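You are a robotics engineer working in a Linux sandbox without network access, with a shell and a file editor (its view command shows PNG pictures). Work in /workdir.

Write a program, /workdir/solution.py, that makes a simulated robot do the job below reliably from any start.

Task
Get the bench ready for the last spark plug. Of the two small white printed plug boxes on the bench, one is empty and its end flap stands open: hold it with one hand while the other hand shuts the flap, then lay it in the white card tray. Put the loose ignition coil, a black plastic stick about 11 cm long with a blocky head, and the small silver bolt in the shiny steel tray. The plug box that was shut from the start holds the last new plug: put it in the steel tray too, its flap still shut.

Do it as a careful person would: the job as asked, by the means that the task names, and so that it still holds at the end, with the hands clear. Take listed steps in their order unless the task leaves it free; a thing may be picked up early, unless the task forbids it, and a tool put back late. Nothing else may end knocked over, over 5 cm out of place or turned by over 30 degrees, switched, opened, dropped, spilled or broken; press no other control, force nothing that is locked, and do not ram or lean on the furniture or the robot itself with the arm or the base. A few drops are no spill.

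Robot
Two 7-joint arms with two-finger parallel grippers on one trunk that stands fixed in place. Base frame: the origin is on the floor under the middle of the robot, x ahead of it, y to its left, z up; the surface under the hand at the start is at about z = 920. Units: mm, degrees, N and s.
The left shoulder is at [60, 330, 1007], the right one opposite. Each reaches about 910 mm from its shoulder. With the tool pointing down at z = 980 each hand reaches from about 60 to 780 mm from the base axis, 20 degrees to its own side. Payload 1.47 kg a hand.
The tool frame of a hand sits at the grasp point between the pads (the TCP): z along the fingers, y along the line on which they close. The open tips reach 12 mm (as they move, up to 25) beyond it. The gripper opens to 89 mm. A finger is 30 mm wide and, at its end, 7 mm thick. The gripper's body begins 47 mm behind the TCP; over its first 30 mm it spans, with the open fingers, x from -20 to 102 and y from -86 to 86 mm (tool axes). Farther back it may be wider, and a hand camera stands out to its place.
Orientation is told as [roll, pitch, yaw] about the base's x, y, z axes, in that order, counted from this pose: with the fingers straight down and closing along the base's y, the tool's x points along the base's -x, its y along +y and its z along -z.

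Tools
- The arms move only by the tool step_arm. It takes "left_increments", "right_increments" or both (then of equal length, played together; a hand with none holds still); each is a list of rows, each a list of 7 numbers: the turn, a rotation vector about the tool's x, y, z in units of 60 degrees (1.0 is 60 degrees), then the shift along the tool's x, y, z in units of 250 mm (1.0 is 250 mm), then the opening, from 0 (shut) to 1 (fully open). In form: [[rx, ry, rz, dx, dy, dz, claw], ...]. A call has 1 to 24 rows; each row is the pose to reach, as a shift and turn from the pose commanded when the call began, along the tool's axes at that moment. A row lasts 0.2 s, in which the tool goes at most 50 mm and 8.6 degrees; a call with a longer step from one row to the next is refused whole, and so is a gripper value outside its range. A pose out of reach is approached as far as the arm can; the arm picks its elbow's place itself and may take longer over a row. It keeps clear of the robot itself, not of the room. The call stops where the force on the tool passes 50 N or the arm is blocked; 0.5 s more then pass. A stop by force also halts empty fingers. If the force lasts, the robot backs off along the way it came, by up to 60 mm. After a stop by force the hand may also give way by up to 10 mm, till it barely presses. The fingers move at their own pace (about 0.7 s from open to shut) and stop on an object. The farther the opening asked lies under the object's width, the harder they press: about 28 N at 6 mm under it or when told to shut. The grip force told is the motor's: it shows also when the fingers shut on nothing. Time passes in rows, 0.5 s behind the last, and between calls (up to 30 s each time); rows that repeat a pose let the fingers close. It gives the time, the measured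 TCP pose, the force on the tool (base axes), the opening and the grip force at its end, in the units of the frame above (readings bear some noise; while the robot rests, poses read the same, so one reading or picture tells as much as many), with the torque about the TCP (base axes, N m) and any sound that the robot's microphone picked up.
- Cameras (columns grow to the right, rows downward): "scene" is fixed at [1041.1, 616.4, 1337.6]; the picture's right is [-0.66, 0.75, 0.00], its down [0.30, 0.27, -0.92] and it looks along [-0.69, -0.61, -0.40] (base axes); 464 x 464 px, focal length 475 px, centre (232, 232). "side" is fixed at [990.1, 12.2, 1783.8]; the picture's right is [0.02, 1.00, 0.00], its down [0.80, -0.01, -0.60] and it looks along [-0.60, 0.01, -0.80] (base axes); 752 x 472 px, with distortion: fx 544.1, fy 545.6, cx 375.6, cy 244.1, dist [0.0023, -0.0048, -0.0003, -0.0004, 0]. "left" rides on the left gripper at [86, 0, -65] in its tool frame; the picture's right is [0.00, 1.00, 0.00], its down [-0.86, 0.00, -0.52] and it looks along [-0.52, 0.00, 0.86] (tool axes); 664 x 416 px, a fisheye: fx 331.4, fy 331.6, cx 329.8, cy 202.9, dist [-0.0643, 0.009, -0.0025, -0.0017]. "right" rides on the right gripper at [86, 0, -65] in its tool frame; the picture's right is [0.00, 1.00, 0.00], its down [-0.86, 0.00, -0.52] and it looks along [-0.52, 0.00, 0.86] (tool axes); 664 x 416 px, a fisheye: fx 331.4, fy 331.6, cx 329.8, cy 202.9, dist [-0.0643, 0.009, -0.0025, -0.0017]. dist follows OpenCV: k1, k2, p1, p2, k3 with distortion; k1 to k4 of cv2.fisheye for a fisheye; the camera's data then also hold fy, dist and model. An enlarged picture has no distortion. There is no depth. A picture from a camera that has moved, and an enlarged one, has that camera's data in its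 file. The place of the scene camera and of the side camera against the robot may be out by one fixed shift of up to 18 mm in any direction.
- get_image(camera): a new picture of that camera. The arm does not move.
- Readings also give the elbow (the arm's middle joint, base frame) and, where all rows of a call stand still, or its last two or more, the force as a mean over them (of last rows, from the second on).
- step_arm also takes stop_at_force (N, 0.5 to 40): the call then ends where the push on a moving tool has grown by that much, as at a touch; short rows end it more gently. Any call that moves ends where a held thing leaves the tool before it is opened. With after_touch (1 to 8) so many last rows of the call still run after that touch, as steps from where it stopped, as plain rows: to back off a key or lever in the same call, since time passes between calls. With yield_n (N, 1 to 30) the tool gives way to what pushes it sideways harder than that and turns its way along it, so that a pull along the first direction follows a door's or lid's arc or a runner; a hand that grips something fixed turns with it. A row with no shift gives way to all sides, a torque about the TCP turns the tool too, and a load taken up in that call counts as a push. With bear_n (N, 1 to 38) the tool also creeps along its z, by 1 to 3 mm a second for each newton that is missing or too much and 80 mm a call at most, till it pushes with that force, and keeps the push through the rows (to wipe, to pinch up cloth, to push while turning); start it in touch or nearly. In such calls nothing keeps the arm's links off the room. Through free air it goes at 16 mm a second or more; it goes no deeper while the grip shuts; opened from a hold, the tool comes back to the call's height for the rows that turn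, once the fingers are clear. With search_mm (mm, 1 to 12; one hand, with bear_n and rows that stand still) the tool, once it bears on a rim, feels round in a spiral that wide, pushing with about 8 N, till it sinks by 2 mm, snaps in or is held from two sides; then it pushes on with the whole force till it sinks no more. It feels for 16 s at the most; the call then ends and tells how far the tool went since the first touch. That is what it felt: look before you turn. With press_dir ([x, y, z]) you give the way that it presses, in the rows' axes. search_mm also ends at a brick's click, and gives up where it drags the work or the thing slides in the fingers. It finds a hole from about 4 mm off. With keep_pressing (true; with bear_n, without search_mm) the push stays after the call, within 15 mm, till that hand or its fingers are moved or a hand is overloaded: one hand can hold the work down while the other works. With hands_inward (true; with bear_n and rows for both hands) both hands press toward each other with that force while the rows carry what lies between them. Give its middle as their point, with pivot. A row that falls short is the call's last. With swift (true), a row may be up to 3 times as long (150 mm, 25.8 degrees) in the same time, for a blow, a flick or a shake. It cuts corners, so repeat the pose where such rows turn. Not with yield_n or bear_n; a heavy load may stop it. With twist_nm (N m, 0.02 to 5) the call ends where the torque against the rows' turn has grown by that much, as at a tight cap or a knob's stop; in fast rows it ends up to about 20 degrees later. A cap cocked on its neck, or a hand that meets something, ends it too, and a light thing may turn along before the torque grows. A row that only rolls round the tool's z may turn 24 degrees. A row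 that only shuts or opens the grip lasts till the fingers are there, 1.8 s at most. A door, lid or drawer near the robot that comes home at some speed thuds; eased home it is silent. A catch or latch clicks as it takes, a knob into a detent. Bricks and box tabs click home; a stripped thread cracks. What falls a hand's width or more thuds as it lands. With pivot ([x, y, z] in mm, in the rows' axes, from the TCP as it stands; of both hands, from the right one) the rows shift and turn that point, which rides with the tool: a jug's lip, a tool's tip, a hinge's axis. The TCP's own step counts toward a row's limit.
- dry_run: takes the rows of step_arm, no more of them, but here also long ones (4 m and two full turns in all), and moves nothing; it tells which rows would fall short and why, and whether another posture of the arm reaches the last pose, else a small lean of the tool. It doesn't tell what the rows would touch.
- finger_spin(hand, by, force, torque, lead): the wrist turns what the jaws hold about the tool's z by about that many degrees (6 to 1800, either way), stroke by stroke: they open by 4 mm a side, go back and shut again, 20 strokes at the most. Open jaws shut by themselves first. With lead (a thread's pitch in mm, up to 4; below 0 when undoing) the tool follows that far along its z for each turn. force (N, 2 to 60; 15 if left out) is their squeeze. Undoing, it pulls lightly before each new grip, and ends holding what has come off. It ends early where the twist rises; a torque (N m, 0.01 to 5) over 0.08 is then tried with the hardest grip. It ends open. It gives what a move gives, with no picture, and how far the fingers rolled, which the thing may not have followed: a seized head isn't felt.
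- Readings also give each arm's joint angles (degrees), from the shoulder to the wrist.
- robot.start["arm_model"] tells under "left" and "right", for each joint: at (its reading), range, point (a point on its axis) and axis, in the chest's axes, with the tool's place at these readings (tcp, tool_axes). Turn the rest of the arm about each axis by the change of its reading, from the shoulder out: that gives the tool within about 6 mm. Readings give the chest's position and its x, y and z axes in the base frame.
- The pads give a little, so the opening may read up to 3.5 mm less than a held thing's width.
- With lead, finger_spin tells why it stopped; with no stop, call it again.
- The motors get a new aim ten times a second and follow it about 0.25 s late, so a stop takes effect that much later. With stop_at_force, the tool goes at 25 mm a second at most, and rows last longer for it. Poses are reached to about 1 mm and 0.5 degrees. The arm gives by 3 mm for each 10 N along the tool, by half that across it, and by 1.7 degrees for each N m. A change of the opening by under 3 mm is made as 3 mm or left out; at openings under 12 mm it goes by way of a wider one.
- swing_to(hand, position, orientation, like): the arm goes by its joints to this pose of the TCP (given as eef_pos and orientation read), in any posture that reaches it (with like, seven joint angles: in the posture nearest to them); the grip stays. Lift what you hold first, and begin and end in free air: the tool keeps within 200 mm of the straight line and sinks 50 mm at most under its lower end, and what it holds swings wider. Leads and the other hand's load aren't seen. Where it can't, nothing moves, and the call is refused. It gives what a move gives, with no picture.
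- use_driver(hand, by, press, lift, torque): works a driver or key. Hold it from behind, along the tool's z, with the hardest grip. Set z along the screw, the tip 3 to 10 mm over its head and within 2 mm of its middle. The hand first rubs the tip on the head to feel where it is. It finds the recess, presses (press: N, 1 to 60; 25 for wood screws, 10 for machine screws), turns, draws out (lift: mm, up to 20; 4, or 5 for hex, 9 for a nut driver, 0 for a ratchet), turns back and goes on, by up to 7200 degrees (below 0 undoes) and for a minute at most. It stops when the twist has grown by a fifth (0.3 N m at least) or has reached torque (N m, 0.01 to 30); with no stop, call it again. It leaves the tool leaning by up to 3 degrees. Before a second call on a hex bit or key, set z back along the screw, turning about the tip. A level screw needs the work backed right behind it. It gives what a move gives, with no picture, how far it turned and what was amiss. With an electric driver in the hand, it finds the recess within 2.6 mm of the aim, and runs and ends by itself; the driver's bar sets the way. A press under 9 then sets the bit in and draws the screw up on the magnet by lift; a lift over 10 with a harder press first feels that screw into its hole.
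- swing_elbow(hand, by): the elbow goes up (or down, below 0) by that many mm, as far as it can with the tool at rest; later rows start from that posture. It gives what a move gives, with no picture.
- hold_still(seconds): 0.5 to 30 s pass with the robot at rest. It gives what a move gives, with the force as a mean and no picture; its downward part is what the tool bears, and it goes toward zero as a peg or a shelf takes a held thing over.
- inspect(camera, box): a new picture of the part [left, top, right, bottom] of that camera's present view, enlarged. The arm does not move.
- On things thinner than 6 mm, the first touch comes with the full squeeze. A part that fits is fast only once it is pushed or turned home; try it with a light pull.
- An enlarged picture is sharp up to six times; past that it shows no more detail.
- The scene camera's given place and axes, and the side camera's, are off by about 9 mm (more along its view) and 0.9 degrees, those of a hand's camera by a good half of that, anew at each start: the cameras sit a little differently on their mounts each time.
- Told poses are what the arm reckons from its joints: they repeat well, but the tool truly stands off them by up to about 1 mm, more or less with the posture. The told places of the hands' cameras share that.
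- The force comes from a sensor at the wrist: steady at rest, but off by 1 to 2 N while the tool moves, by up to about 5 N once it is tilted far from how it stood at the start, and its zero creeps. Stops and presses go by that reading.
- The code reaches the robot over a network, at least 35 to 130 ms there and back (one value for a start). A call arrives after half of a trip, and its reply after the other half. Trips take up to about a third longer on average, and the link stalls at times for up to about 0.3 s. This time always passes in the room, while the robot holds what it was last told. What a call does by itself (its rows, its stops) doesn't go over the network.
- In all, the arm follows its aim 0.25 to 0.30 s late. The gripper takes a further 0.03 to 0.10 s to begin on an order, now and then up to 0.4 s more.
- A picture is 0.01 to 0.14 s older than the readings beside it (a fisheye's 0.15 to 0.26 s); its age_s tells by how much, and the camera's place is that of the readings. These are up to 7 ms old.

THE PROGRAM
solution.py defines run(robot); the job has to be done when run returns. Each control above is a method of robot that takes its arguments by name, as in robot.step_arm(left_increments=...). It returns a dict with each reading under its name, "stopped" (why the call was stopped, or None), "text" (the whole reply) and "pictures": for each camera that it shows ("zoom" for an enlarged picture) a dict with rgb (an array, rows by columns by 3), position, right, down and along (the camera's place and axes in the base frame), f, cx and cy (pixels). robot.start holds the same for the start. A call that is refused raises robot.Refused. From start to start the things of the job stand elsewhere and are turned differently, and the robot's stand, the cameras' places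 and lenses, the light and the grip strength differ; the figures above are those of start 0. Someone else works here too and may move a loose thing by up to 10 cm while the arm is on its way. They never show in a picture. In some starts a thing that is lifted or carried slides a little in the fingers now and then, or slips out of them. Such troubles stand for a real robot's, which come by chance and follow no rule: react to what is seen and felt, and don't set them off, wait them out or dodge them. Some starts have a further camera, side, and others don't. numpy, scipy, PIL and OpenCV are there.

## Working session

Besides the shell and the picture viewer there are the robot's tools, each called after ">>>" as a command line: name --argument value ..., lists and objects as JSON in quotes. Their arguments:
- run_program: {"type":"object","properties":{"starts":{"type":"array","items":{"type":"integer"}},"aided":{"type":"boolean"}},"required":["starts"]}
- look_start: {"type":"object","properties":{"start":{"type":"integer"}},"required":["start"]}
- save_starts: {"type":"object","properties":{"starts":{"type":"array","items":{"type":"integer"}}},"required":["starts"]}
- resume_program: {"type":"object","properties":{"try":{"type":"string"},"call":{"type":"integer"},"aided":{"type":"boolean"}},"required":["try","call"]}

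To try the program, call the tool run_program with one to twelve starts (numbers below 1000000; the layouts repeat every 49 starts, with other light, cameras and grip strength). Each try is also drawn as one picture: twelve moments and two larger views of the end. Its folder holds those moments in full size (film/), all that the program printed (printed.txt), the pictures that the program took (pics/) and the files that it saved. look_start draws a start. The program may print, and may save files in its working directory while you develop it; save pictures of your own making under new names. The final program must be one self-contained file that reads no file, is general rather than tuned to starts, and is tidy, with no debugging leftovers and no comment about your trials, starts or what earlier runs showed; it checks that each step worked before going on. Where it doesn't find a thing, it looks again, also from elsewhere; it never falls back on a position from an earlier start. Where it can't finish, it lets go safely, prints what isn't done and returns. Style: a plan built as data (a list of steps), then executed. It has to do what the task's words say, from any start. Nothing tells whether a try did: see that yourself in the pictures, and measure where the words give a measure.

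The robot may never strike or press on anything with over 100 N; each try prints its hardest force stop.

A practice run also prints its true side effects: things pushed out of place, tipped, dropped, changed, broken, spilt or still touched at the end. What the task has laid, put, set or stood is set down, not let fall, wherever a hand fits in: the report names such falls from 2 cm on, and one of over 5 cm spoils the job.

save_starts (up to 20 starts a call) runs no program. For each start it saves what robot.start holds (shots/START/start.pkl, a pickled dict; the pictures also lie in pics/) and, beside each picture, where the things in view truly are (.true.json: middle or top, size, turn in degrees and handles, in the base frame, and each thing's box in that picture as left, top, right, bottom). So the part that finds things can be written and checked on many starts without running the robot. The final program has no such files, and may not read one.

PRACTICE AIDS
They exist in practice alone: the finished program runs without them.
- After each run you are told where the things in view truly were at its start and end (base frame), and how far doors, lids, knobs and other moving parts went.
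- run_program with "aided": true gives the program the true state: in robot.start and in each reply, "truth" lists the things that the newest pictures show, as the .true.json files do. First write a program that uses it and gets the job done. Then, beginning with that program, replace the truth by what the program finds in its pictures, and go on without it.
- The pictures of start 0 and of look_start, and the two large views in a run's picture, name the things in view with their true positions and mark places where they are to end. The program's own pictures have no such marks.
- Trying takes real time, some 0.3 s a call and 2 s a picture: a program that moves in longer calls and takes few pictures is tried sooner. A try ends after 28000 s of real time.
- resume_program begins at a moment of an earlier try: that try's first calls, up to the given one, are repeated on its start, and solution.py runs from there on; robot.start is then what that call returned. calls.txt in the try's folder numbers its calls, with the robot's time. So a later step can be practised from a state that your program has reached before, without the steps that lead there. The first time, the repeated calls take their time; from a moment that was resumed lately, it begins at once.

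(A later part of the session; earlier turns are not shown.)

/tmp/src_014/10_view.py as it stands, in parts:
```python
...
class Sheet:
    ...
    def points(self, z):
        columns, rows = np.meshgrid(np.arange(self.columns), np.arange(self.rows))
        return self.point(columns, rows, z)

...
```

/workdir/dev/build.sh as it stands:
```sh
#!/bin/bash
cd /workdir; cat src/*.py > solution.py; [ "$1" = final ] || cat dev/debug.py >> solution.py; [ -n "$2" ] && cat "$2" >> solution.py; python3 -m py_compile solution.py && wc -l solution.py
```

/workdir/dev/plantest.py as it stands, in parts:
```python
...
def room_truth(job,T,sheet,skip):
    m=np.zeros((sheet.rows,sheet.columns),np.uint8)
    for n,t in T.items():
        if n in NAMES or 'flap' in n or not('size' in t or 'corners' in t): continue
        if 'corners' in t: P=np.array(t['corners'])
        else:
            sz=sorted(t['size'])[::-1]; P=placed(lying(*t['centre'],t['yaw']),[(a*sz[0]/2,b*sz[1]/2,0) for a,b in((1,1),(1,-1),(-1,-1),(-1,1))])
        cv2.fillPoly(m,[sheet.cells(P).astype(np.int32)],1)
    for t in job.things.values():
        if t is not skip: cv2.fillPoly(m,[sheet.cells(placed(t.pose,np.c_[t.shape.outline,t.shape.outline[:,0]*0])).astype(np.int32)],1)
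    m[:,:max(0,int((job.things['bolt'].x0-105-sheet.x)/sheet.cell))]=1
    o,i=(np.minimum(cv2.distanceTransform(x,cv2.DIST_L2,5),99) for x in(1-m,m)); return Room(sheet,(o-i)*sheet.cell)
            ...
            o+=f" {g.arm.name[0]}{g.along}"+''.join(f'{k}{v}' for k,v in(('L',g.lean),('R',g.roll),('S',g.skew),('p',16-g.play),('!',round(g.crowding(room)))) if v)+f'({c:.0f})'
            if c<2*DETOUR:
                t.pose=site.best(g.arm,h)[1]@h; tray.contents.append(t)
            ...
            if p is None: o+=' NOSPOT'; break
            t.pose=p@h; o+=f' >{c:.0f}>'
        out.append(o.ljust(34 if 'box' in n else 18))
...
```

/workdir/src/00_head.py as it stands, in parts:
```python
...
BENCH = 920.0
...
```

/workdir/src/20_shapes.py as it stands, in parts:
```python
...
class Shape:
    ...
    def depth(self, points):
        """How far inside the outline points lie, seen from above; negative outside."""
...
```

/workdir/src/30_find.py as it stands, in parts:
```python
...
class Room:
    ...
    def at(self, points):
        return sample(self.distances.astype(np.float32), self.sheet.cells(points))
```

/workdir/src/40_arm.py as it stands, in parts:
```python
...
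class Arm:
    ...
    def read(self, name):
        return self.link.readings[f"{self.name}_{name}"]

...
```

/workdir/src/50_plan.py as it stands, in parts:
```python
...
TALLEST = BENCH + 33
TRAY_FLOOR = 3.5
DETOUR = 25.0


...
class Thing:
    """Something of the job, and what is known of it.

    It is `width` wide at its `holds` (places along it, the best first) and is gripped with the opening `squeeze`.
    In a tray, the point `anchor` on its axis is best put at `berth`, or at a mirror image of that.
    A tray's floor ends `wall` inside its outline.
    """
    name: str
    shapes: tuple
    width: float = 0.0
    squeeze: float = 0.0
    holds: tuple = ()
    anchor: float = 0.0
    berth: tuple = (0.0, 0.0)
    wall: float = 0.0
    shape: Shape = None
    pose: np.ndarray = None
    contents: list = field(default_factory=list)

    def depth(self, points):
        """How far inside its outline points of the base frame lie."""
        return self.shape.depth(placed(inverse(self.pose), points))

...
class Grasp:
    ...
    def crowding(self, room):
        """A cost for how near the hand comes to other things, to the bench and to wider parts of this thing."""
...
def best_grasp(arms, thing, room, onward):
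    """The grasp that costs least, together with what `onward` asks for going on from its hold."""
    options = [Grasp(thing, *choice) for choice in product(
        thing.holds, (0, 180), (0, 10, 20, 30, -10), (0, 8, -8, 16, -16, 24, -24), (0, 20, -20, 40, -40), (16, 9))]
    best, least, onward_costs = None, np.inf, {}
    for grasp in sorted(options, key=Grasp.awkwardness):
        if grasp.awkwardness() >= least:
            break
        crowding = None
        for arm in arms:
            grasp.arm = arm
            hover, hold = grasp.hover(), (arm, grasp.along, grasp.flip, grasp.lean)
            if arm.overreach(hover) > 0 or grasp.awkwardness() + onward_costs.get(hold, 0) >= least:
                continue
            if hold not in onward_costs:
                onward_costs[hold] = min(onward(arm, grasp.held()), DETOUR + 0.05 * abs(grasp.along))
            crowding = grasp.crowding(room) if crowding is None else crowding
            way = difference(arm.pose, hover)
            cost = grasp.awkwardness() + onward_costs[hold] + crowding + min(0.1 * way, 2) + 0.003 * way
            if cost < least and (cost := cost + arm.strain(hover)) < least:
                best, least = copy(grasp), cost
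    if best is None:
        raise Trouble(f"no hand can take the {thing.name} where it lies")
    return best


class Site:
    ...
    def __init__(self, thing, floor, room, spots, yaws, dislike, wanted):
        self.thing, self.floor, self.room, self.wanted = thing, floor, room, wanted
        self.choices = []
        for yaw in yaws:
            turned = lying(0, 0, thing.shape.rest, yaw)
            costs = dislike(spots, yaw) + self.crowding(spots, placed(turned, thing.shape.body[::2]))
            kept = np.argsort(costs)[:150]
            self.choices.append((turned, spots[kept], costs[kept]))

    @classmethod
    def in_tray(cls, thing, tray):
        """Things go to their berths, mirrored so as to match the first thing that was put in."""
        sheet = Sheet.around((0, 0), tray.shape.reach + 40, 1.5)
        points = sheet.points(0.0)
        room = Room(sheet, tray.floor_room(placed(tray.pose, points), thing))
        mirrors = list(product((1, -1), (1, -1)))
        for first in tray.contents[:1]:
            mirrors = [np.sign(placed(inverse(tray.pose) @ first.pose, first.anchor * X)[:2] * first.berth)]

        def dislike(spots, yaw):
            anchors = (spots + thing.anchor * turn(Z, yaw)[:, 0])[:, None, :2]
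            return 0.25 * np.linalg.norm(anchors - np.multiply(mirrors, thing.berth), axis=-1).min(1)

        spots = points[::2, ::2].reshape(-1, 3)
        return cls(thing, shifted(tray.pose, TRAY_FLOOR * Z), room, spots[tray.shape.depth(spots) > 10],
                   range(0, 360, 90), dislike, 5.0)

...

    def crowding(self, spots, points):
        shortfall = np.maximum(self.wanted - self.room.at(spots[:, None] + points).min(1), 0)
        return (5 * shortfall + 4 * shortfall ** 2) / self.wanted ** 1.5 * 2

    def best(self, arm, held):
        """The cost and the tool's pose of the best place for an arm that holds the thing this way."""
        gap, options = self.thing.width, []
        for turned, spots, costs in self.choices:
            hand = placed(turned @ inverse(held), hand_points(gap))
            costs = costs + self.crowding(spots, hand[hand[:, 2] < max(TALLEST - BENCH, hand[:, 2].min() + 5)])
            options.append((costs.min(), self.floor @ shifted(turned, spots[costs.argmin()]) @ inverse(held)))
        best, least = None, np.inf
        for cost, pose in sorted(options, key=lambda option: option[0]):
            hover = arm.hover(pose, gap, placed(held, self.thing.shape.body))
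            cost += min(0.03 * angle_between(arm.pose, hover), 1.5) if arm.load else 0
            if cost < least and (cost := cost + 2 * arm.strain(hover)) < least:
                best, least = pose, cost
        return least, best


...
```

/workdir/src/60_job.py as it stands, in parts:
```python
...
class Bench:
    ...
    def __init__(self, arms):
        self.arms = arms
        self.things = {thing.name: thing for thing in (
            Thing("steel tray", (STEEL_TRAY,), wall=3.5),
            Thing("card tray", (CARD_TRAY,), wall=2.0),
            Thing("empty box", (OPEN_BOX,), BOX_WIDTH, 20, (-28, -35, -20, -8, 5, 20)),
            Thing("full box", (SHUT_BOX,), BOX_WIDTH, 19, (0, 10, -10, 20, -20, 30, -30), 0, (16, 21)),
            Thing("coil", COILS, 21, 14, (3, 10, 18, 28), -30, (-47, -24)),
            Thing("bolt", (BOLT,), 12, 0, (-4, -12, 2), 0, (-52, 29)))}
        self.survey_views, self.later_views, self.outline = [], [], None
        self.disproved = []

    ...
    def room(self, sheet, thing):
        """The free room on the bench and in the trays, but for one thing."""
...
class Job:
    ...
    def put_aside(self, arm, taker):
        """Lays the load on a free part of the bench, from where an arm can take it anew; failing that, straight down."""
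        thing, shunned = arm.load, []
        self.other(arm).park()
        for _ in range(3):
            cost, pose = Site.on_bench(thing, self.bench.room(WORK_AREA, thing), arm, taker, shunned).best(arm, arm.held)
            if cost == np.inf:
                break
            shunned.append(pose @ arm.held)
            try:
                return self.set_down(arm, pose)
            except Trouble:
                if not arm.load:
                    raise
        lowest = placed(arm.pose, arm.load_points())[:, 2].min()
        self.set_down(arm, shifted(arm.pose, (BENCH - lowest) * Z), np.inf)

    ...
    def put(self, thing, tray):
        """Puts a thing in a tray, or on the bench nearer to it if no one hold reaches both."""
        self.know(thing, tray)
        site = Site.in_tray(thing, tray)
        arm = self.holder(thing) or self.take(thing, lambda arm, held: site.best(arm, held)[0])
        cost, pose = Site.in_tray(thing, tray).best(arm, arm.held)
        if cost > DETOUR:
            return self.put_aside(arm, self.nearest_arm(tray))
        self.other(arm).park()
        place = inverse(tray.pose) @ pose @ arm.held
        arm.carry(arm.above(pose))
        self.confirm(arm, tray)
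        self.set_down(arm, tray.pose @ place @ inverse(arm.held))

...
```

```bash
cd /workdir; sed -i 's/job\.things/job.bench.things/g; s/if c<2\*DETOUR/if c<DETOUR/; s/job.nearest_arm((t if n==.empty box. else tray).pose\[:3,3\]))/job.nearest_arm(t if n=="empty box" else tray),[])/' dev/plantest.py; (python3 dev/plantest.py $(seq 0 24) > /tmp/p1 2>&1 &  python3 dev/plantest.py $(seq 25 48) > /tmp/p2 2>&1; wait); cat /tmp/p1 /tmp/p2 | sed 's/  */ /g'
```

```text
 0 empty: r-28(3)[8. 1.] coil: l3(1)[-12. 21.] bolt: l-4(7)[-27. -24.] full : r0(18)[ 6. -21.] 2s
 1 empty: r-28(3)[-7. -2.] coil: l3R-16(2)[-12. 21.] bolt: l-4(7)[-33. -27.] full : r0R8(18)[ 12. -18.] 2s
 2 empty: r-28(3)[-7. -2.] coil: l3R-8(2)[-12. 21.] bolt: l-4(7)[-33. -27.] full : r0L20(20)[ 12. -18.] 2s
 3 empty: r-28(2) coil: l3(2) bolt: l-4(7) full : l0L20(18) 2s
 4 empty: r-8(3) coil: l3R-8(2) bolt: l-4(7) full : r0(inf) >1> l0(19) 4s
 5 empty: r-28(3) coil: l3R-8(2) bolt: l-4(7) full : l0L20R8(18) 3s
 6 empty: r-28(3) coil: l3(2) bolt: l-12(5) full : r0(inf) >2> l0(21) 4s
 7 empty: r-28(3) coil: l3(2) bolt: l-4(7) full : l0L20(18) 2s
 8 empty: r-28S20(3) coil: l3R-8(2) bolt: l-4(6) full : r0L10(20) 3s
 9 empty: r-28(3) coil: l3R-8(2) bolt: l-4(7) full : r0(18) 2s
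10 empty: l-28R-16(3) coil: l3R-8(2) bolt: l-4(7) full : l0L20R8(18) 3s
11 empty: l-35L-10R-8(3) coil: l3R-16(2) bolt: l-4(7) full : r0R8(inf) >1> l0(18) 4s
12 empty: r-28(3) coil: l3R-8(2) bolt: l-4(7) full : r0(18) 3s
13 empty: r-28(3) coil: l3(2) bolt: l-4(7) full : r0L20(19) 2s
14 empty: r-28(3) coil: l3R-8(2) bolt: l-4(7) full : r0L20(20) 2s
15 empty: r-28(3) coil: l3R-8(2) bolt: l-4(7) full : r0(18) 2s
16 empty: r-28(3) coil: l3R-8(2) bolt: l-4(7) full : l0L30R8(18) 3s
17 empty: r-28(3) coil: l3R-8(2) bolt: l-4(7) full : r0(inf) >1> l0(18) 4s
18 empty: r-28(3) coil: l3(2) bolt: l-4(7) full : r0(18) 2s
19 empty: r-28(3) coil: l3R-16(2) bolt: l-4(7) full : r0R8(18) 2s
20 empty: r-28L-10(3) coil: l3R-8(2) bolt: l-4(7) full : r0L20(18) 3s
21 empty: r-28(3) coil: l3R-8(2) bolt: l-4(7) full : r0(18) 2s
22 empty: l-28R-8(3) coil: l3R-16(2) bolt: l-4(7) full : r0R8(inf) >1> l0(18) 4s
23 empty: r-28(3) coil: l3R-8(2) bolt: l-4(7) full : r0L10(18) 2s
24 empty: r-28(3) coil: l3R-8(2) bolt: l-4(7) full : r0(inf) >1> l0(18) 4s
25 empty: r-28R8(3) coil: l3(2) bolt: l-4(7) full : l0L30(18) 3s
26 empty: l-28R-8(3) coil: l3R-8(2) bolt: l-4(7) full : l0L20R8(18) 3s
27 empty: r-28(3) coil: l3R-8(1) bolt: r-4(7) full : r0L10(18) 2s
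28 empty: r-28(3) coil: l3(2) bolt: l-4(7) full : r0(18) 2s
29 empty: r-28(3) coil: l3R-8(2) bolt: l-4S20(7) full : r0L10(18) 3s
30 empty: r-28(3) coil: l3R-8(2) bolt: l-12(5) full : r0(20) 2s
31 empty: r-28(3) coil: l3R-8(2) bolt: l-4(7) full : r0(18) 2s
32 empty: r-28L10R16S40(4) coil: l3R-8(2) bolt: l-4(7) full : r0L20(20) 3s
33 empty: r-28(3) coil: l3R-16(2) bolt: l-12(5) full : r0R8(21) 3s
34 empty: r-28(2) coil: l3R-8(2) bolt: l-4(6) full : r0L10(20) 2s
35 empty: r-28(3) coil: l3(2) bolt: l-4(7) full : l0L30(18) 2s
36 empty: r-28L10R-8(4) coil: l3R-16(2) bolt: l-4(7) full : l0L30R16(18) 3s
37 empty: r-28(3) coil: l3(2) bolt: l-4(7) full : l0L20(18) 3s
38 empty: r-28(3) coil: l3R-16(2) bolt: l-4(7) full : r0L30R8(18) 3s
39 empty: r-28(3) coil: l3R-8(2) bolt: l-4(7) full : l0L30R8(18) 3s
40 empty: r-28(4) coil: l3R-16(2) bolt: l-4(7) full : r0L10R8(20) 3s
41 empty: r-28L10R8(4) coil: l3R-16(2) bolt: l-4(7) full : l0L30R16(18) 3s
42 empty: r-28(3) coil: l3(2) bolt: l-4(7) full : l0L30R8(18) 3s
43 empty: r-28(3) coil: l3R-16(2) bolt: l-12(5) full : r0L20R8(22) 2s
44 empty: r-28S-20(3) coil: l3R-16(2) bolt: l-4(7) full : r0L10R8(inf) >2> l0(18) 4s
45 empty: l-28(3) coil: l3R-8(2) bolt: l-12(5) full : r0(22) 3s
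46 empty: r-28(3) coil: l3L30R-16S40(2) bolt: l-4(6) full : r0R24(inf) >3> l0(17) 4s
47 empty: r-8(3) coil: l3R-8(2) bolt: l-12(5) full : r0L10(22) 3s
48 empty: r-28(3) coil: l3(2) bolt: l-4(7) full : l0L20R8(18) 3s
```

```bash
cd /workdir; cat > dev/sub.py <<'E'
def sub(p, old, new):
    p='/workdir/src/'+[f for f in __import__('os').listdir('/workdir/src') if f.startswith(p)][0] if p[0].isdigit() else p
    s=open(p).read(); assert s.count(old)==1, (p, old, s.count(old)); open(p,'w').write(s.replace(old,new))
def part(p, a, b):
    p='/workdir/src/'+[f for f in __import__('os').listdir('/workdir/src') if f.startswith(p)][0] if p[0].isdigit() else p
    s=open(p).read(); i=s.index(a); return s[i:s.index(b,i)] if b else s[i:]
E
python3 - <<'E'
exec(open('dev/sub.py').read())
sub('50','DETOUR = 25.0\n','')
sub('50','''    In a tray, the point `anchor` on its axis is best put at `berth`, or at a mirror image of that.
    A tray's floor ends `wall` inside its outline.
''','''    In a tray, the point `anchor` on its axis is best put at `berth` (x, y and yaw), or at a mirror image of that.
    `detour` is the cost of laying it on the bench to take it anew. A tray's floor ends `wall` inside its outline.
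''')
sub('50','''    berth: tuple = (0.0, 0.0)
''','''    berth: tuple = (0.0, 0.0, 0.0)
    detour: float = 13.0
''')
sub('50','DETOUR + 0.05','thing.detour + 0.05')
sub('50','''            self.choices.append((turned, spots[kept], costs[kept]))
''','''            self.choices.append((turned, spots[kept], costs[kept]))
        self.least = min(costs[0] for _, _, costs in self.choices)
''')
sub('50','first.anchor * X)[:2] * first.berth)]','first.anchor * X)[:2] * first.berth[:2])]')
sub('50','''            return 0.25 * np.linalg.norm(anchors - np.multiply(mirrors, thing.berth), axis=-1).min(1)
''','''            return (0.5 * np.linalg.norm(anchors - np.multiply(mirrors, thing.berth[:2]), axis=-1).min(1)
                    + 5 * abs(np.sin(np.radians(yaw - thing.berth[2]))))
''')
sub('50','''    def crowding(self, spots, points):
        shortfall = np.maximum(self.wanted - self.room.at(spots[:, None] + points).min(1), 0)
''','''    def crowding(self, spots, points, allowance=0.0):
        shortfall = np.maximum(self.wanted - allowance - self.room.at(spots[:, None] + points).min(1), 0)
''')
sub('50','''            costs = costs + self.crowding(spots, hand[hand[:, 2] < max(TALLEST - BENCH, hand[:, 2].min() + 5)])
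''','''            low = hand[hand[:, 2] < max(TALLEST - BENCH, hand[:, 2].min() + 5)]
            costs = costs - self.least + self.crowding(spots, low, 2.0)
''')
sub('50','spots = points[::2, ::2].reshape(-1, 3)','spots = points.reshape(-1, 3)')
sub('50','spots[tray.shape.depth(spots) > 10]','spots[tray.shape.depth(spots) > 12]')
sub('50','kept = np.argsort(costs)[:150]','kept = np.argsort(costs)[:300]')
sub('60','0, (16, 21))','0, (15, 21, 0))')
sub('60','(-47, -24))','(-42, -23, 0))')
sub('60','(-52, 29))','(-48, 29, 90))')
sub('60','if cost > DETOUR:','if cost > thing.detour + 3:')
sub('60','''        thing, shunned = arm.load, []
''','''        thing, shunned = arm.load, []
        thing.detour *= 3
''')
sub('40','641.0','638.0')
E
sed -i 's/if c<DETOUR/if c<t.detour+3/; s/t.pose=p@h;/t.pose=p@h; t.detour*=3;/; s/if s<3:/if s%6==0:/' dev/plantest.py
(python3 dev/plantest.py $(seq 0 24) > /tmp/p1 2>&1 &  python3 dev/plantest.py $(seq 25 48) > /tmp/p2 2>&1; wait); cat /tmp/p1 /tmp/p2 | sed 's/  */ /g; s/empty: //; s/\. / /g; s/\.\]/]/g; s/full :/f/; s/coil:/c/; s/bolt:/b/'
```

```text
 0 r-28(1)[ 8 -0] c l3(0)[-12 22] b l-4(2)[-46 -30] f r0(1)[ 15 -21] 1s
 1 r-28(1) c l3R-16(1) b l-4(1) f r0R8(0) 2s
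 2 r-28(1) c l3R-8(1) b l-4(1) f r0L20(0) 2s
 3 r-28(1) c l3(1) b l-4(1) f l0L20(1) 2s
 4 r-8(1) c l3R-8(1) b l-4(1) f l0L30R8(1) 2s
 5 r-28(1) c l3R-8(1) b l-4(1) f l0L30R8(1) 2s
 6 r-28(1)[ 8 -0] c l3(0)[ 12 -23] b l-4(2)[47 30] f l0L20(0)[-15 21] 2s
 7 r-28(1) c l3(1) b l-4(1) f l0L20(1) 2s
 8 r-28S20(1) c l3R-8(1) b l-4(1) f r0L10(0) 2s
 9 r-28(1) c l3R-8(0) b l-4(2) f r0(1) 2s
10 l-28R-16(1) c l3R-8(0) b l-4(2) f l0L30R8(0) 2s
11 l-28R-16(1) c l3R-16(1) b l-4(1) f r0L10R8(inf) >1> l0(1) 3s
12 r-28(1)[8 0] c l3R-8(0)[-12 22] b l-4(1)[-46 -30] f r0(0)[ 15 -21] 2s
13 r-28(1) c l3(1) b l-4(1) f r0L30(1) 2s
14 r-28(1) c l3R-8(1) b l-4(1) f r0L20(0) 2s
15 r-28(1) c l3R-8(1) b l-4(1) f r0(0) 1s
16 r-28(1) c l3R-8(1) b l-4(1) f l0L30R8(1) 2s
17 r-28(1) c l3R-8(0) b l-4(1) f l0L30R8(1) 2s
18 r-28(1)[-8 -0] c l3(1)[-12 22] b l-4(1)[-46 -30] f r0(1)[ 15 -21] 1s
19 r-28L10(2) c l3R-16(0) b l-4(2) f r0R8(1) 2s
20 r-28L-10(1) c l3R-8(1) b l-4(1) f r10L10(0) 2s
21 r-28(1) c l3R-8(1) b l-4(1) f r0(0) 2s
22 l-28R-8(1) c l3R-16(1) b l-4(1) f r0L10R8(inf) >1> l0(1) 3s
23 r-28(1) c l3R-8(1) b l-4(1) f r0L10(0) 2s
24 r-28(1)[-8 0] c l3R-8(0)[-12 22] b l-4(1)[-47 -30] f l0L30R8(1)[ 15 -21] 2s
25 r-28R8(1) c l3(0) b l-4(1) f l0L30(1) 2s
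26 l-28R-8(1) c l3R-8(0) b l-4(1) f l0L30R8(1) 2s
27 r-28(1) c l3R-8(0) b l-4(2) f r0L10(1) 1s
28 r-28(1) c l3(1) b l-4(1) f r0(1) 2s
29 r-28(1) c l3R-8(0) b l2L-10(2) f r0L10(1) 2s
30 r-28(1)[-8 0] c l3R-8(0)[ 12 -22] b l-4(1)[46 30] f r0(0)[-15 21] 2s
31 r-28(1) c l3R-8(0) b l-4(1) f r0(0) 2s
32 r-28L20(inf) >0> r-28(1) c l3R-8(1) b l-4(1) f r0L20(0) 2s
33 r-28(1) c l3R-16(0) b l-4(1) f r0L10R8(1) 2s
34 r-28(1) c l3R-8(1) b l-4(1) f r0L10(0) 2s
35 r-28(1) c l3(1) b l-4(1) f l0L30(1) 2s
36 r-28L10R-16(2)[ 8 -0] c l3R-16(0)[ 12 -22] b l-4(1)[46 30] f l0L30R16(0)[-15 21] 2s
37 r-28(1) c l3(0) b l-4(2) f l0L20(0) 2s
38 r-28(1) c l3R-16(1) b l-4(1) f r0L30R8(0) 2s
39 r-28(1) c l3R-8(1) b l-4(1) f l0L30R8(1) 2s
40 r-28(2) c l3R-16(1) b l-4(1) f r0L10R8(0) 2s
41 r-28L10R8(2) c l3R-16(0) b l-4(1) f l0L30R16(1) 2s
42 r-28(1)[ 8 -0] c l3(0)[ 12 -22] b l-4(2)[46 30] f l0L30R8(0)[-15 21] 2s
43 r-28(1) c l3R-16(0) b l-4(1) f r0L30R8(0) 2s
44 r-28S-20(1) c l3R-16(1) b l-4(1) f l0L30R16(1) 3s
45 l-28(1) c l3R-8(0) b l-4(1) f r0L10(0) 2s
46 r-28(1) c l3L30R-16S40(0) b l-4(2) f r20L30R16S-20(5) 3s
47 r-8(1) c l3R-8(0) b l-4(1) f r0L10(0) 2s
48 r-28(1)[-8 0] c l3(0)[-12 22] b l-4(2)[-46 -30] f l0L20R8(0)[ 15 -21] 2s
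```

```bash
cd /workdir; dev/build.sh; python3 -m pyflakes solution.py 2>&1 | head
```

```text
1659 solution.py
python3.13: No module named pyflakes
```

>>> run_program --starts '[8,22]' --aided true

```text
start 8: the program ran to its end; ended at 268 s after 144 calls; force stops 0; side effects: none; picture: runs/015_start8/film.png
truly, at the start (base frame, mm): number 1 plug box middle [485.0, -338.0, 932.0], turned -1.0 degrees; end flap middle [545.0, -339.0, 953.0], turned to 130.0 degrees (shut 0.0, open 170.0); white card tray middle [410.0, -28.0, 935.0], turned 26.0 degrees; coil bolt middle [355.0, 154.0, 925.0], turned -90.0 degrees; steel parts tray middle [383.0, 278.0, 932.0], turned -100.0 degrees; ignition coil middle [757.0, 339.0, 932.0], turned -82.0 degrees; number 3 plug box middle [700.0, -150.0, 932.0], turned -90.0 degrees; cardboard plug sleeve middle [523.0, -80.0, 927.0], turned -80.0 degrees; cardboard plug sleeve middle [564.0, -154.0, 927.0], turned -150.0 degrees; old number 1 spark plug middle [696.0, 166.0, 927.0], turned 113.0 degrees; old number 2 spark plug middle [710.0, 111.0, 927.0], turned 96.0 degrees; blue rag middle [595.0, -535.0, 926.0], its own corners [[523.0, -677.0, 923.0], [528.0, -676.0, 929.0], [530.0, -395.0, 929.0], [526.0, -396.0, 923.0]], 53% lying open
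truly, at the end (base frame, mm): number 1 plug box middle [408.0, -30.0, 936.0], turned -154.0 degrees; end flap middle [362.0, -51.0, 936.0], turned to 0.0 degrees (shut 0.0, open 170.0); white card tray middle [410.0, -28.0, 935.0], turned 26.0 degrees; coil bolt middle [405.0, 225.0, 929.0], turned -130.0 degrees; steel parts tray middle [383.0, 278.0, 932.0], turned -101.0 degrees; ignition coil middle [369.0, 266.0, 936.0], turned -102.0 degrees; number 3 plug box middle [407.0, 287.0, 936.0], turned -100.0 degrees; end flap middle [399.0, 237.0, 936.0], turned to 0.0 degrees (shut 0.0, open 170.0); blue rag middle [595.0, -535.0, 926.0], its own corners [[523.0, -677.0, 923.0], [528.0, -676.0, 929.0], [530.0, -395.0, 929.0], [526.0, -396.0, 923.0]], 53% lying open; red screwdriver middle [635.0, 565.0, 933.0], turned -31.0 degrees
truly, parts that move: end flap turns from 0 (shut) to 170 (open) degrees: 130 at the start, 0 to 130 on the way, 0 at the end; blue ratchet square drive turns from 0 (shut) to 360 (open) degrees: 0 at the start, 0 to 0 on the way, 0 at the end; end flap turns from 0 (shut) to 170 (open) degrees: 130 at the start, 130 to 130 on the way, 130 at the end; end flap turns from 0 (shut) to 170 (open) degrees: 0 at the start, 0 to 0 on the way, 0 at the end; blue ratchet reverse lever turns from -25 (shut) to 25 (open) degrees: 25 at the start, 25 to 25 on the way, 25 at the end; end flap turns from 0 (shut) to 170 (open) degrees: 130 at the start, 130 to 130 on the way, 130 at the end; end flap turns from 0 (shut) to 170 (open) degrees: 130 at the start, 130 to 130 on the way, 130 at the end; end flap turns from 0 (shut) to 170 (open) degrees: 130 at the start, 130 to 130 on the way, 130 at the end
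Trying to put the bolt in the steel tray: the fingers met something above the bolt.
The bench is ready.

start 22: the program ran to its end; ended at 309 s after 171 calls; force stops 0; side effects: none; picture: runs/015_start22/film.png
truly, at the start (base frame, mm): number 1 plug box middle [650.0, -70.0, 932.0], turned 48.0 degrees; end flap middle [691.0, -25.0, 953.0], turned to 130.0 degrees (shut 0.0, open 170.0); white card tray middle [399.0, 63.0, 935.0], turned -2.0 degrees; coil bolt middle [405.0, 154.0, 925.0], turned -90.0 degrees; steel parts tray middle [494.0, 326.0, 932.0], turned 96.0 degrees; ignition coil middle [807.0, 339.0, 932.0], turned -82.0 degrees; number 3 plug box middle [750.0, -150.0, 932.0], turned -90.0 degrees; cardboard plug sleeve middle [573.0, -80.0, 927.0], turned -80.0 degrees; cardboard plug sleeve middle [614.0, -154.0, 927.0], turned -150.0 degrees
truly, at the end (base frame, mm): number 1 plug box middle [398.0, 63.0, 936.0], turned 178.0 degrees; end flap middle [348.0, 65.0, 936.0], turned to 0.0 degrees (shut 0.0, open 170.0); white card tray middle [399.0, 63.0, 935.0], turned -2.0 degrees; coil bolt middle [524.0, 283.0, 929.0], turned -118.0 degrees; steel parts tray middle [494.0, 326.0, 932.0], turned 96.0 degrees; ignition coil middle [482.0, 311.0, 936.0], turned -83.0 degrees; number 3 plug box middle [513.0, 343.0, 936.0], turned 97.0 degrees; blue rag middle [645.0, -535.0, 926.0], its own corners [[573.0, -677.0, 923.0], [578.0, -676.0, 929.0], [580.0, -395.0, 929.0], [576.0, -396.0, 923.0]], 53% lying open
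truly, parts that move: end flap turns from 0 (shut) to 170 (open) degrees: 130 at the start, 0 to 130 on the way, 0 at the end; end flap turns from 0 (shut) to 170 (open) degrees: 130 at the start, 130 to 130 on the way, 130 at the end; end flap turns from 0 (shut) to 170 (open) degrees: 0 at the start, 0 to 0 on the way, 0 at the end; blue ratchet reverse lever turns from -25 (shut) to 25 (open) degrees: 25 at the start, 25 to 25 on the way, 25 at the end; blue ratchet square drive turns from 0 (shut) to 360 (open) degrees: 0 at the start, 0 to 0 on the way, 0 at the end; end flap turns from 0 (shut) to 170 (open) degrees: 130 at the start, 130 to 130 on the way, 130 at the end; end flap turns from 0 (shut) to 170 (open) degrees: 130 at the start, 130 to 130 on the way, 130 at the end; end flap turns from 0 (shut) to 170 (open) degrees: 130 at the start, 130 to 130 on the way, 130 at the end
Trying to shut the flap of the empty box: the empty box is no longer where it was.
The bench is ready.
```

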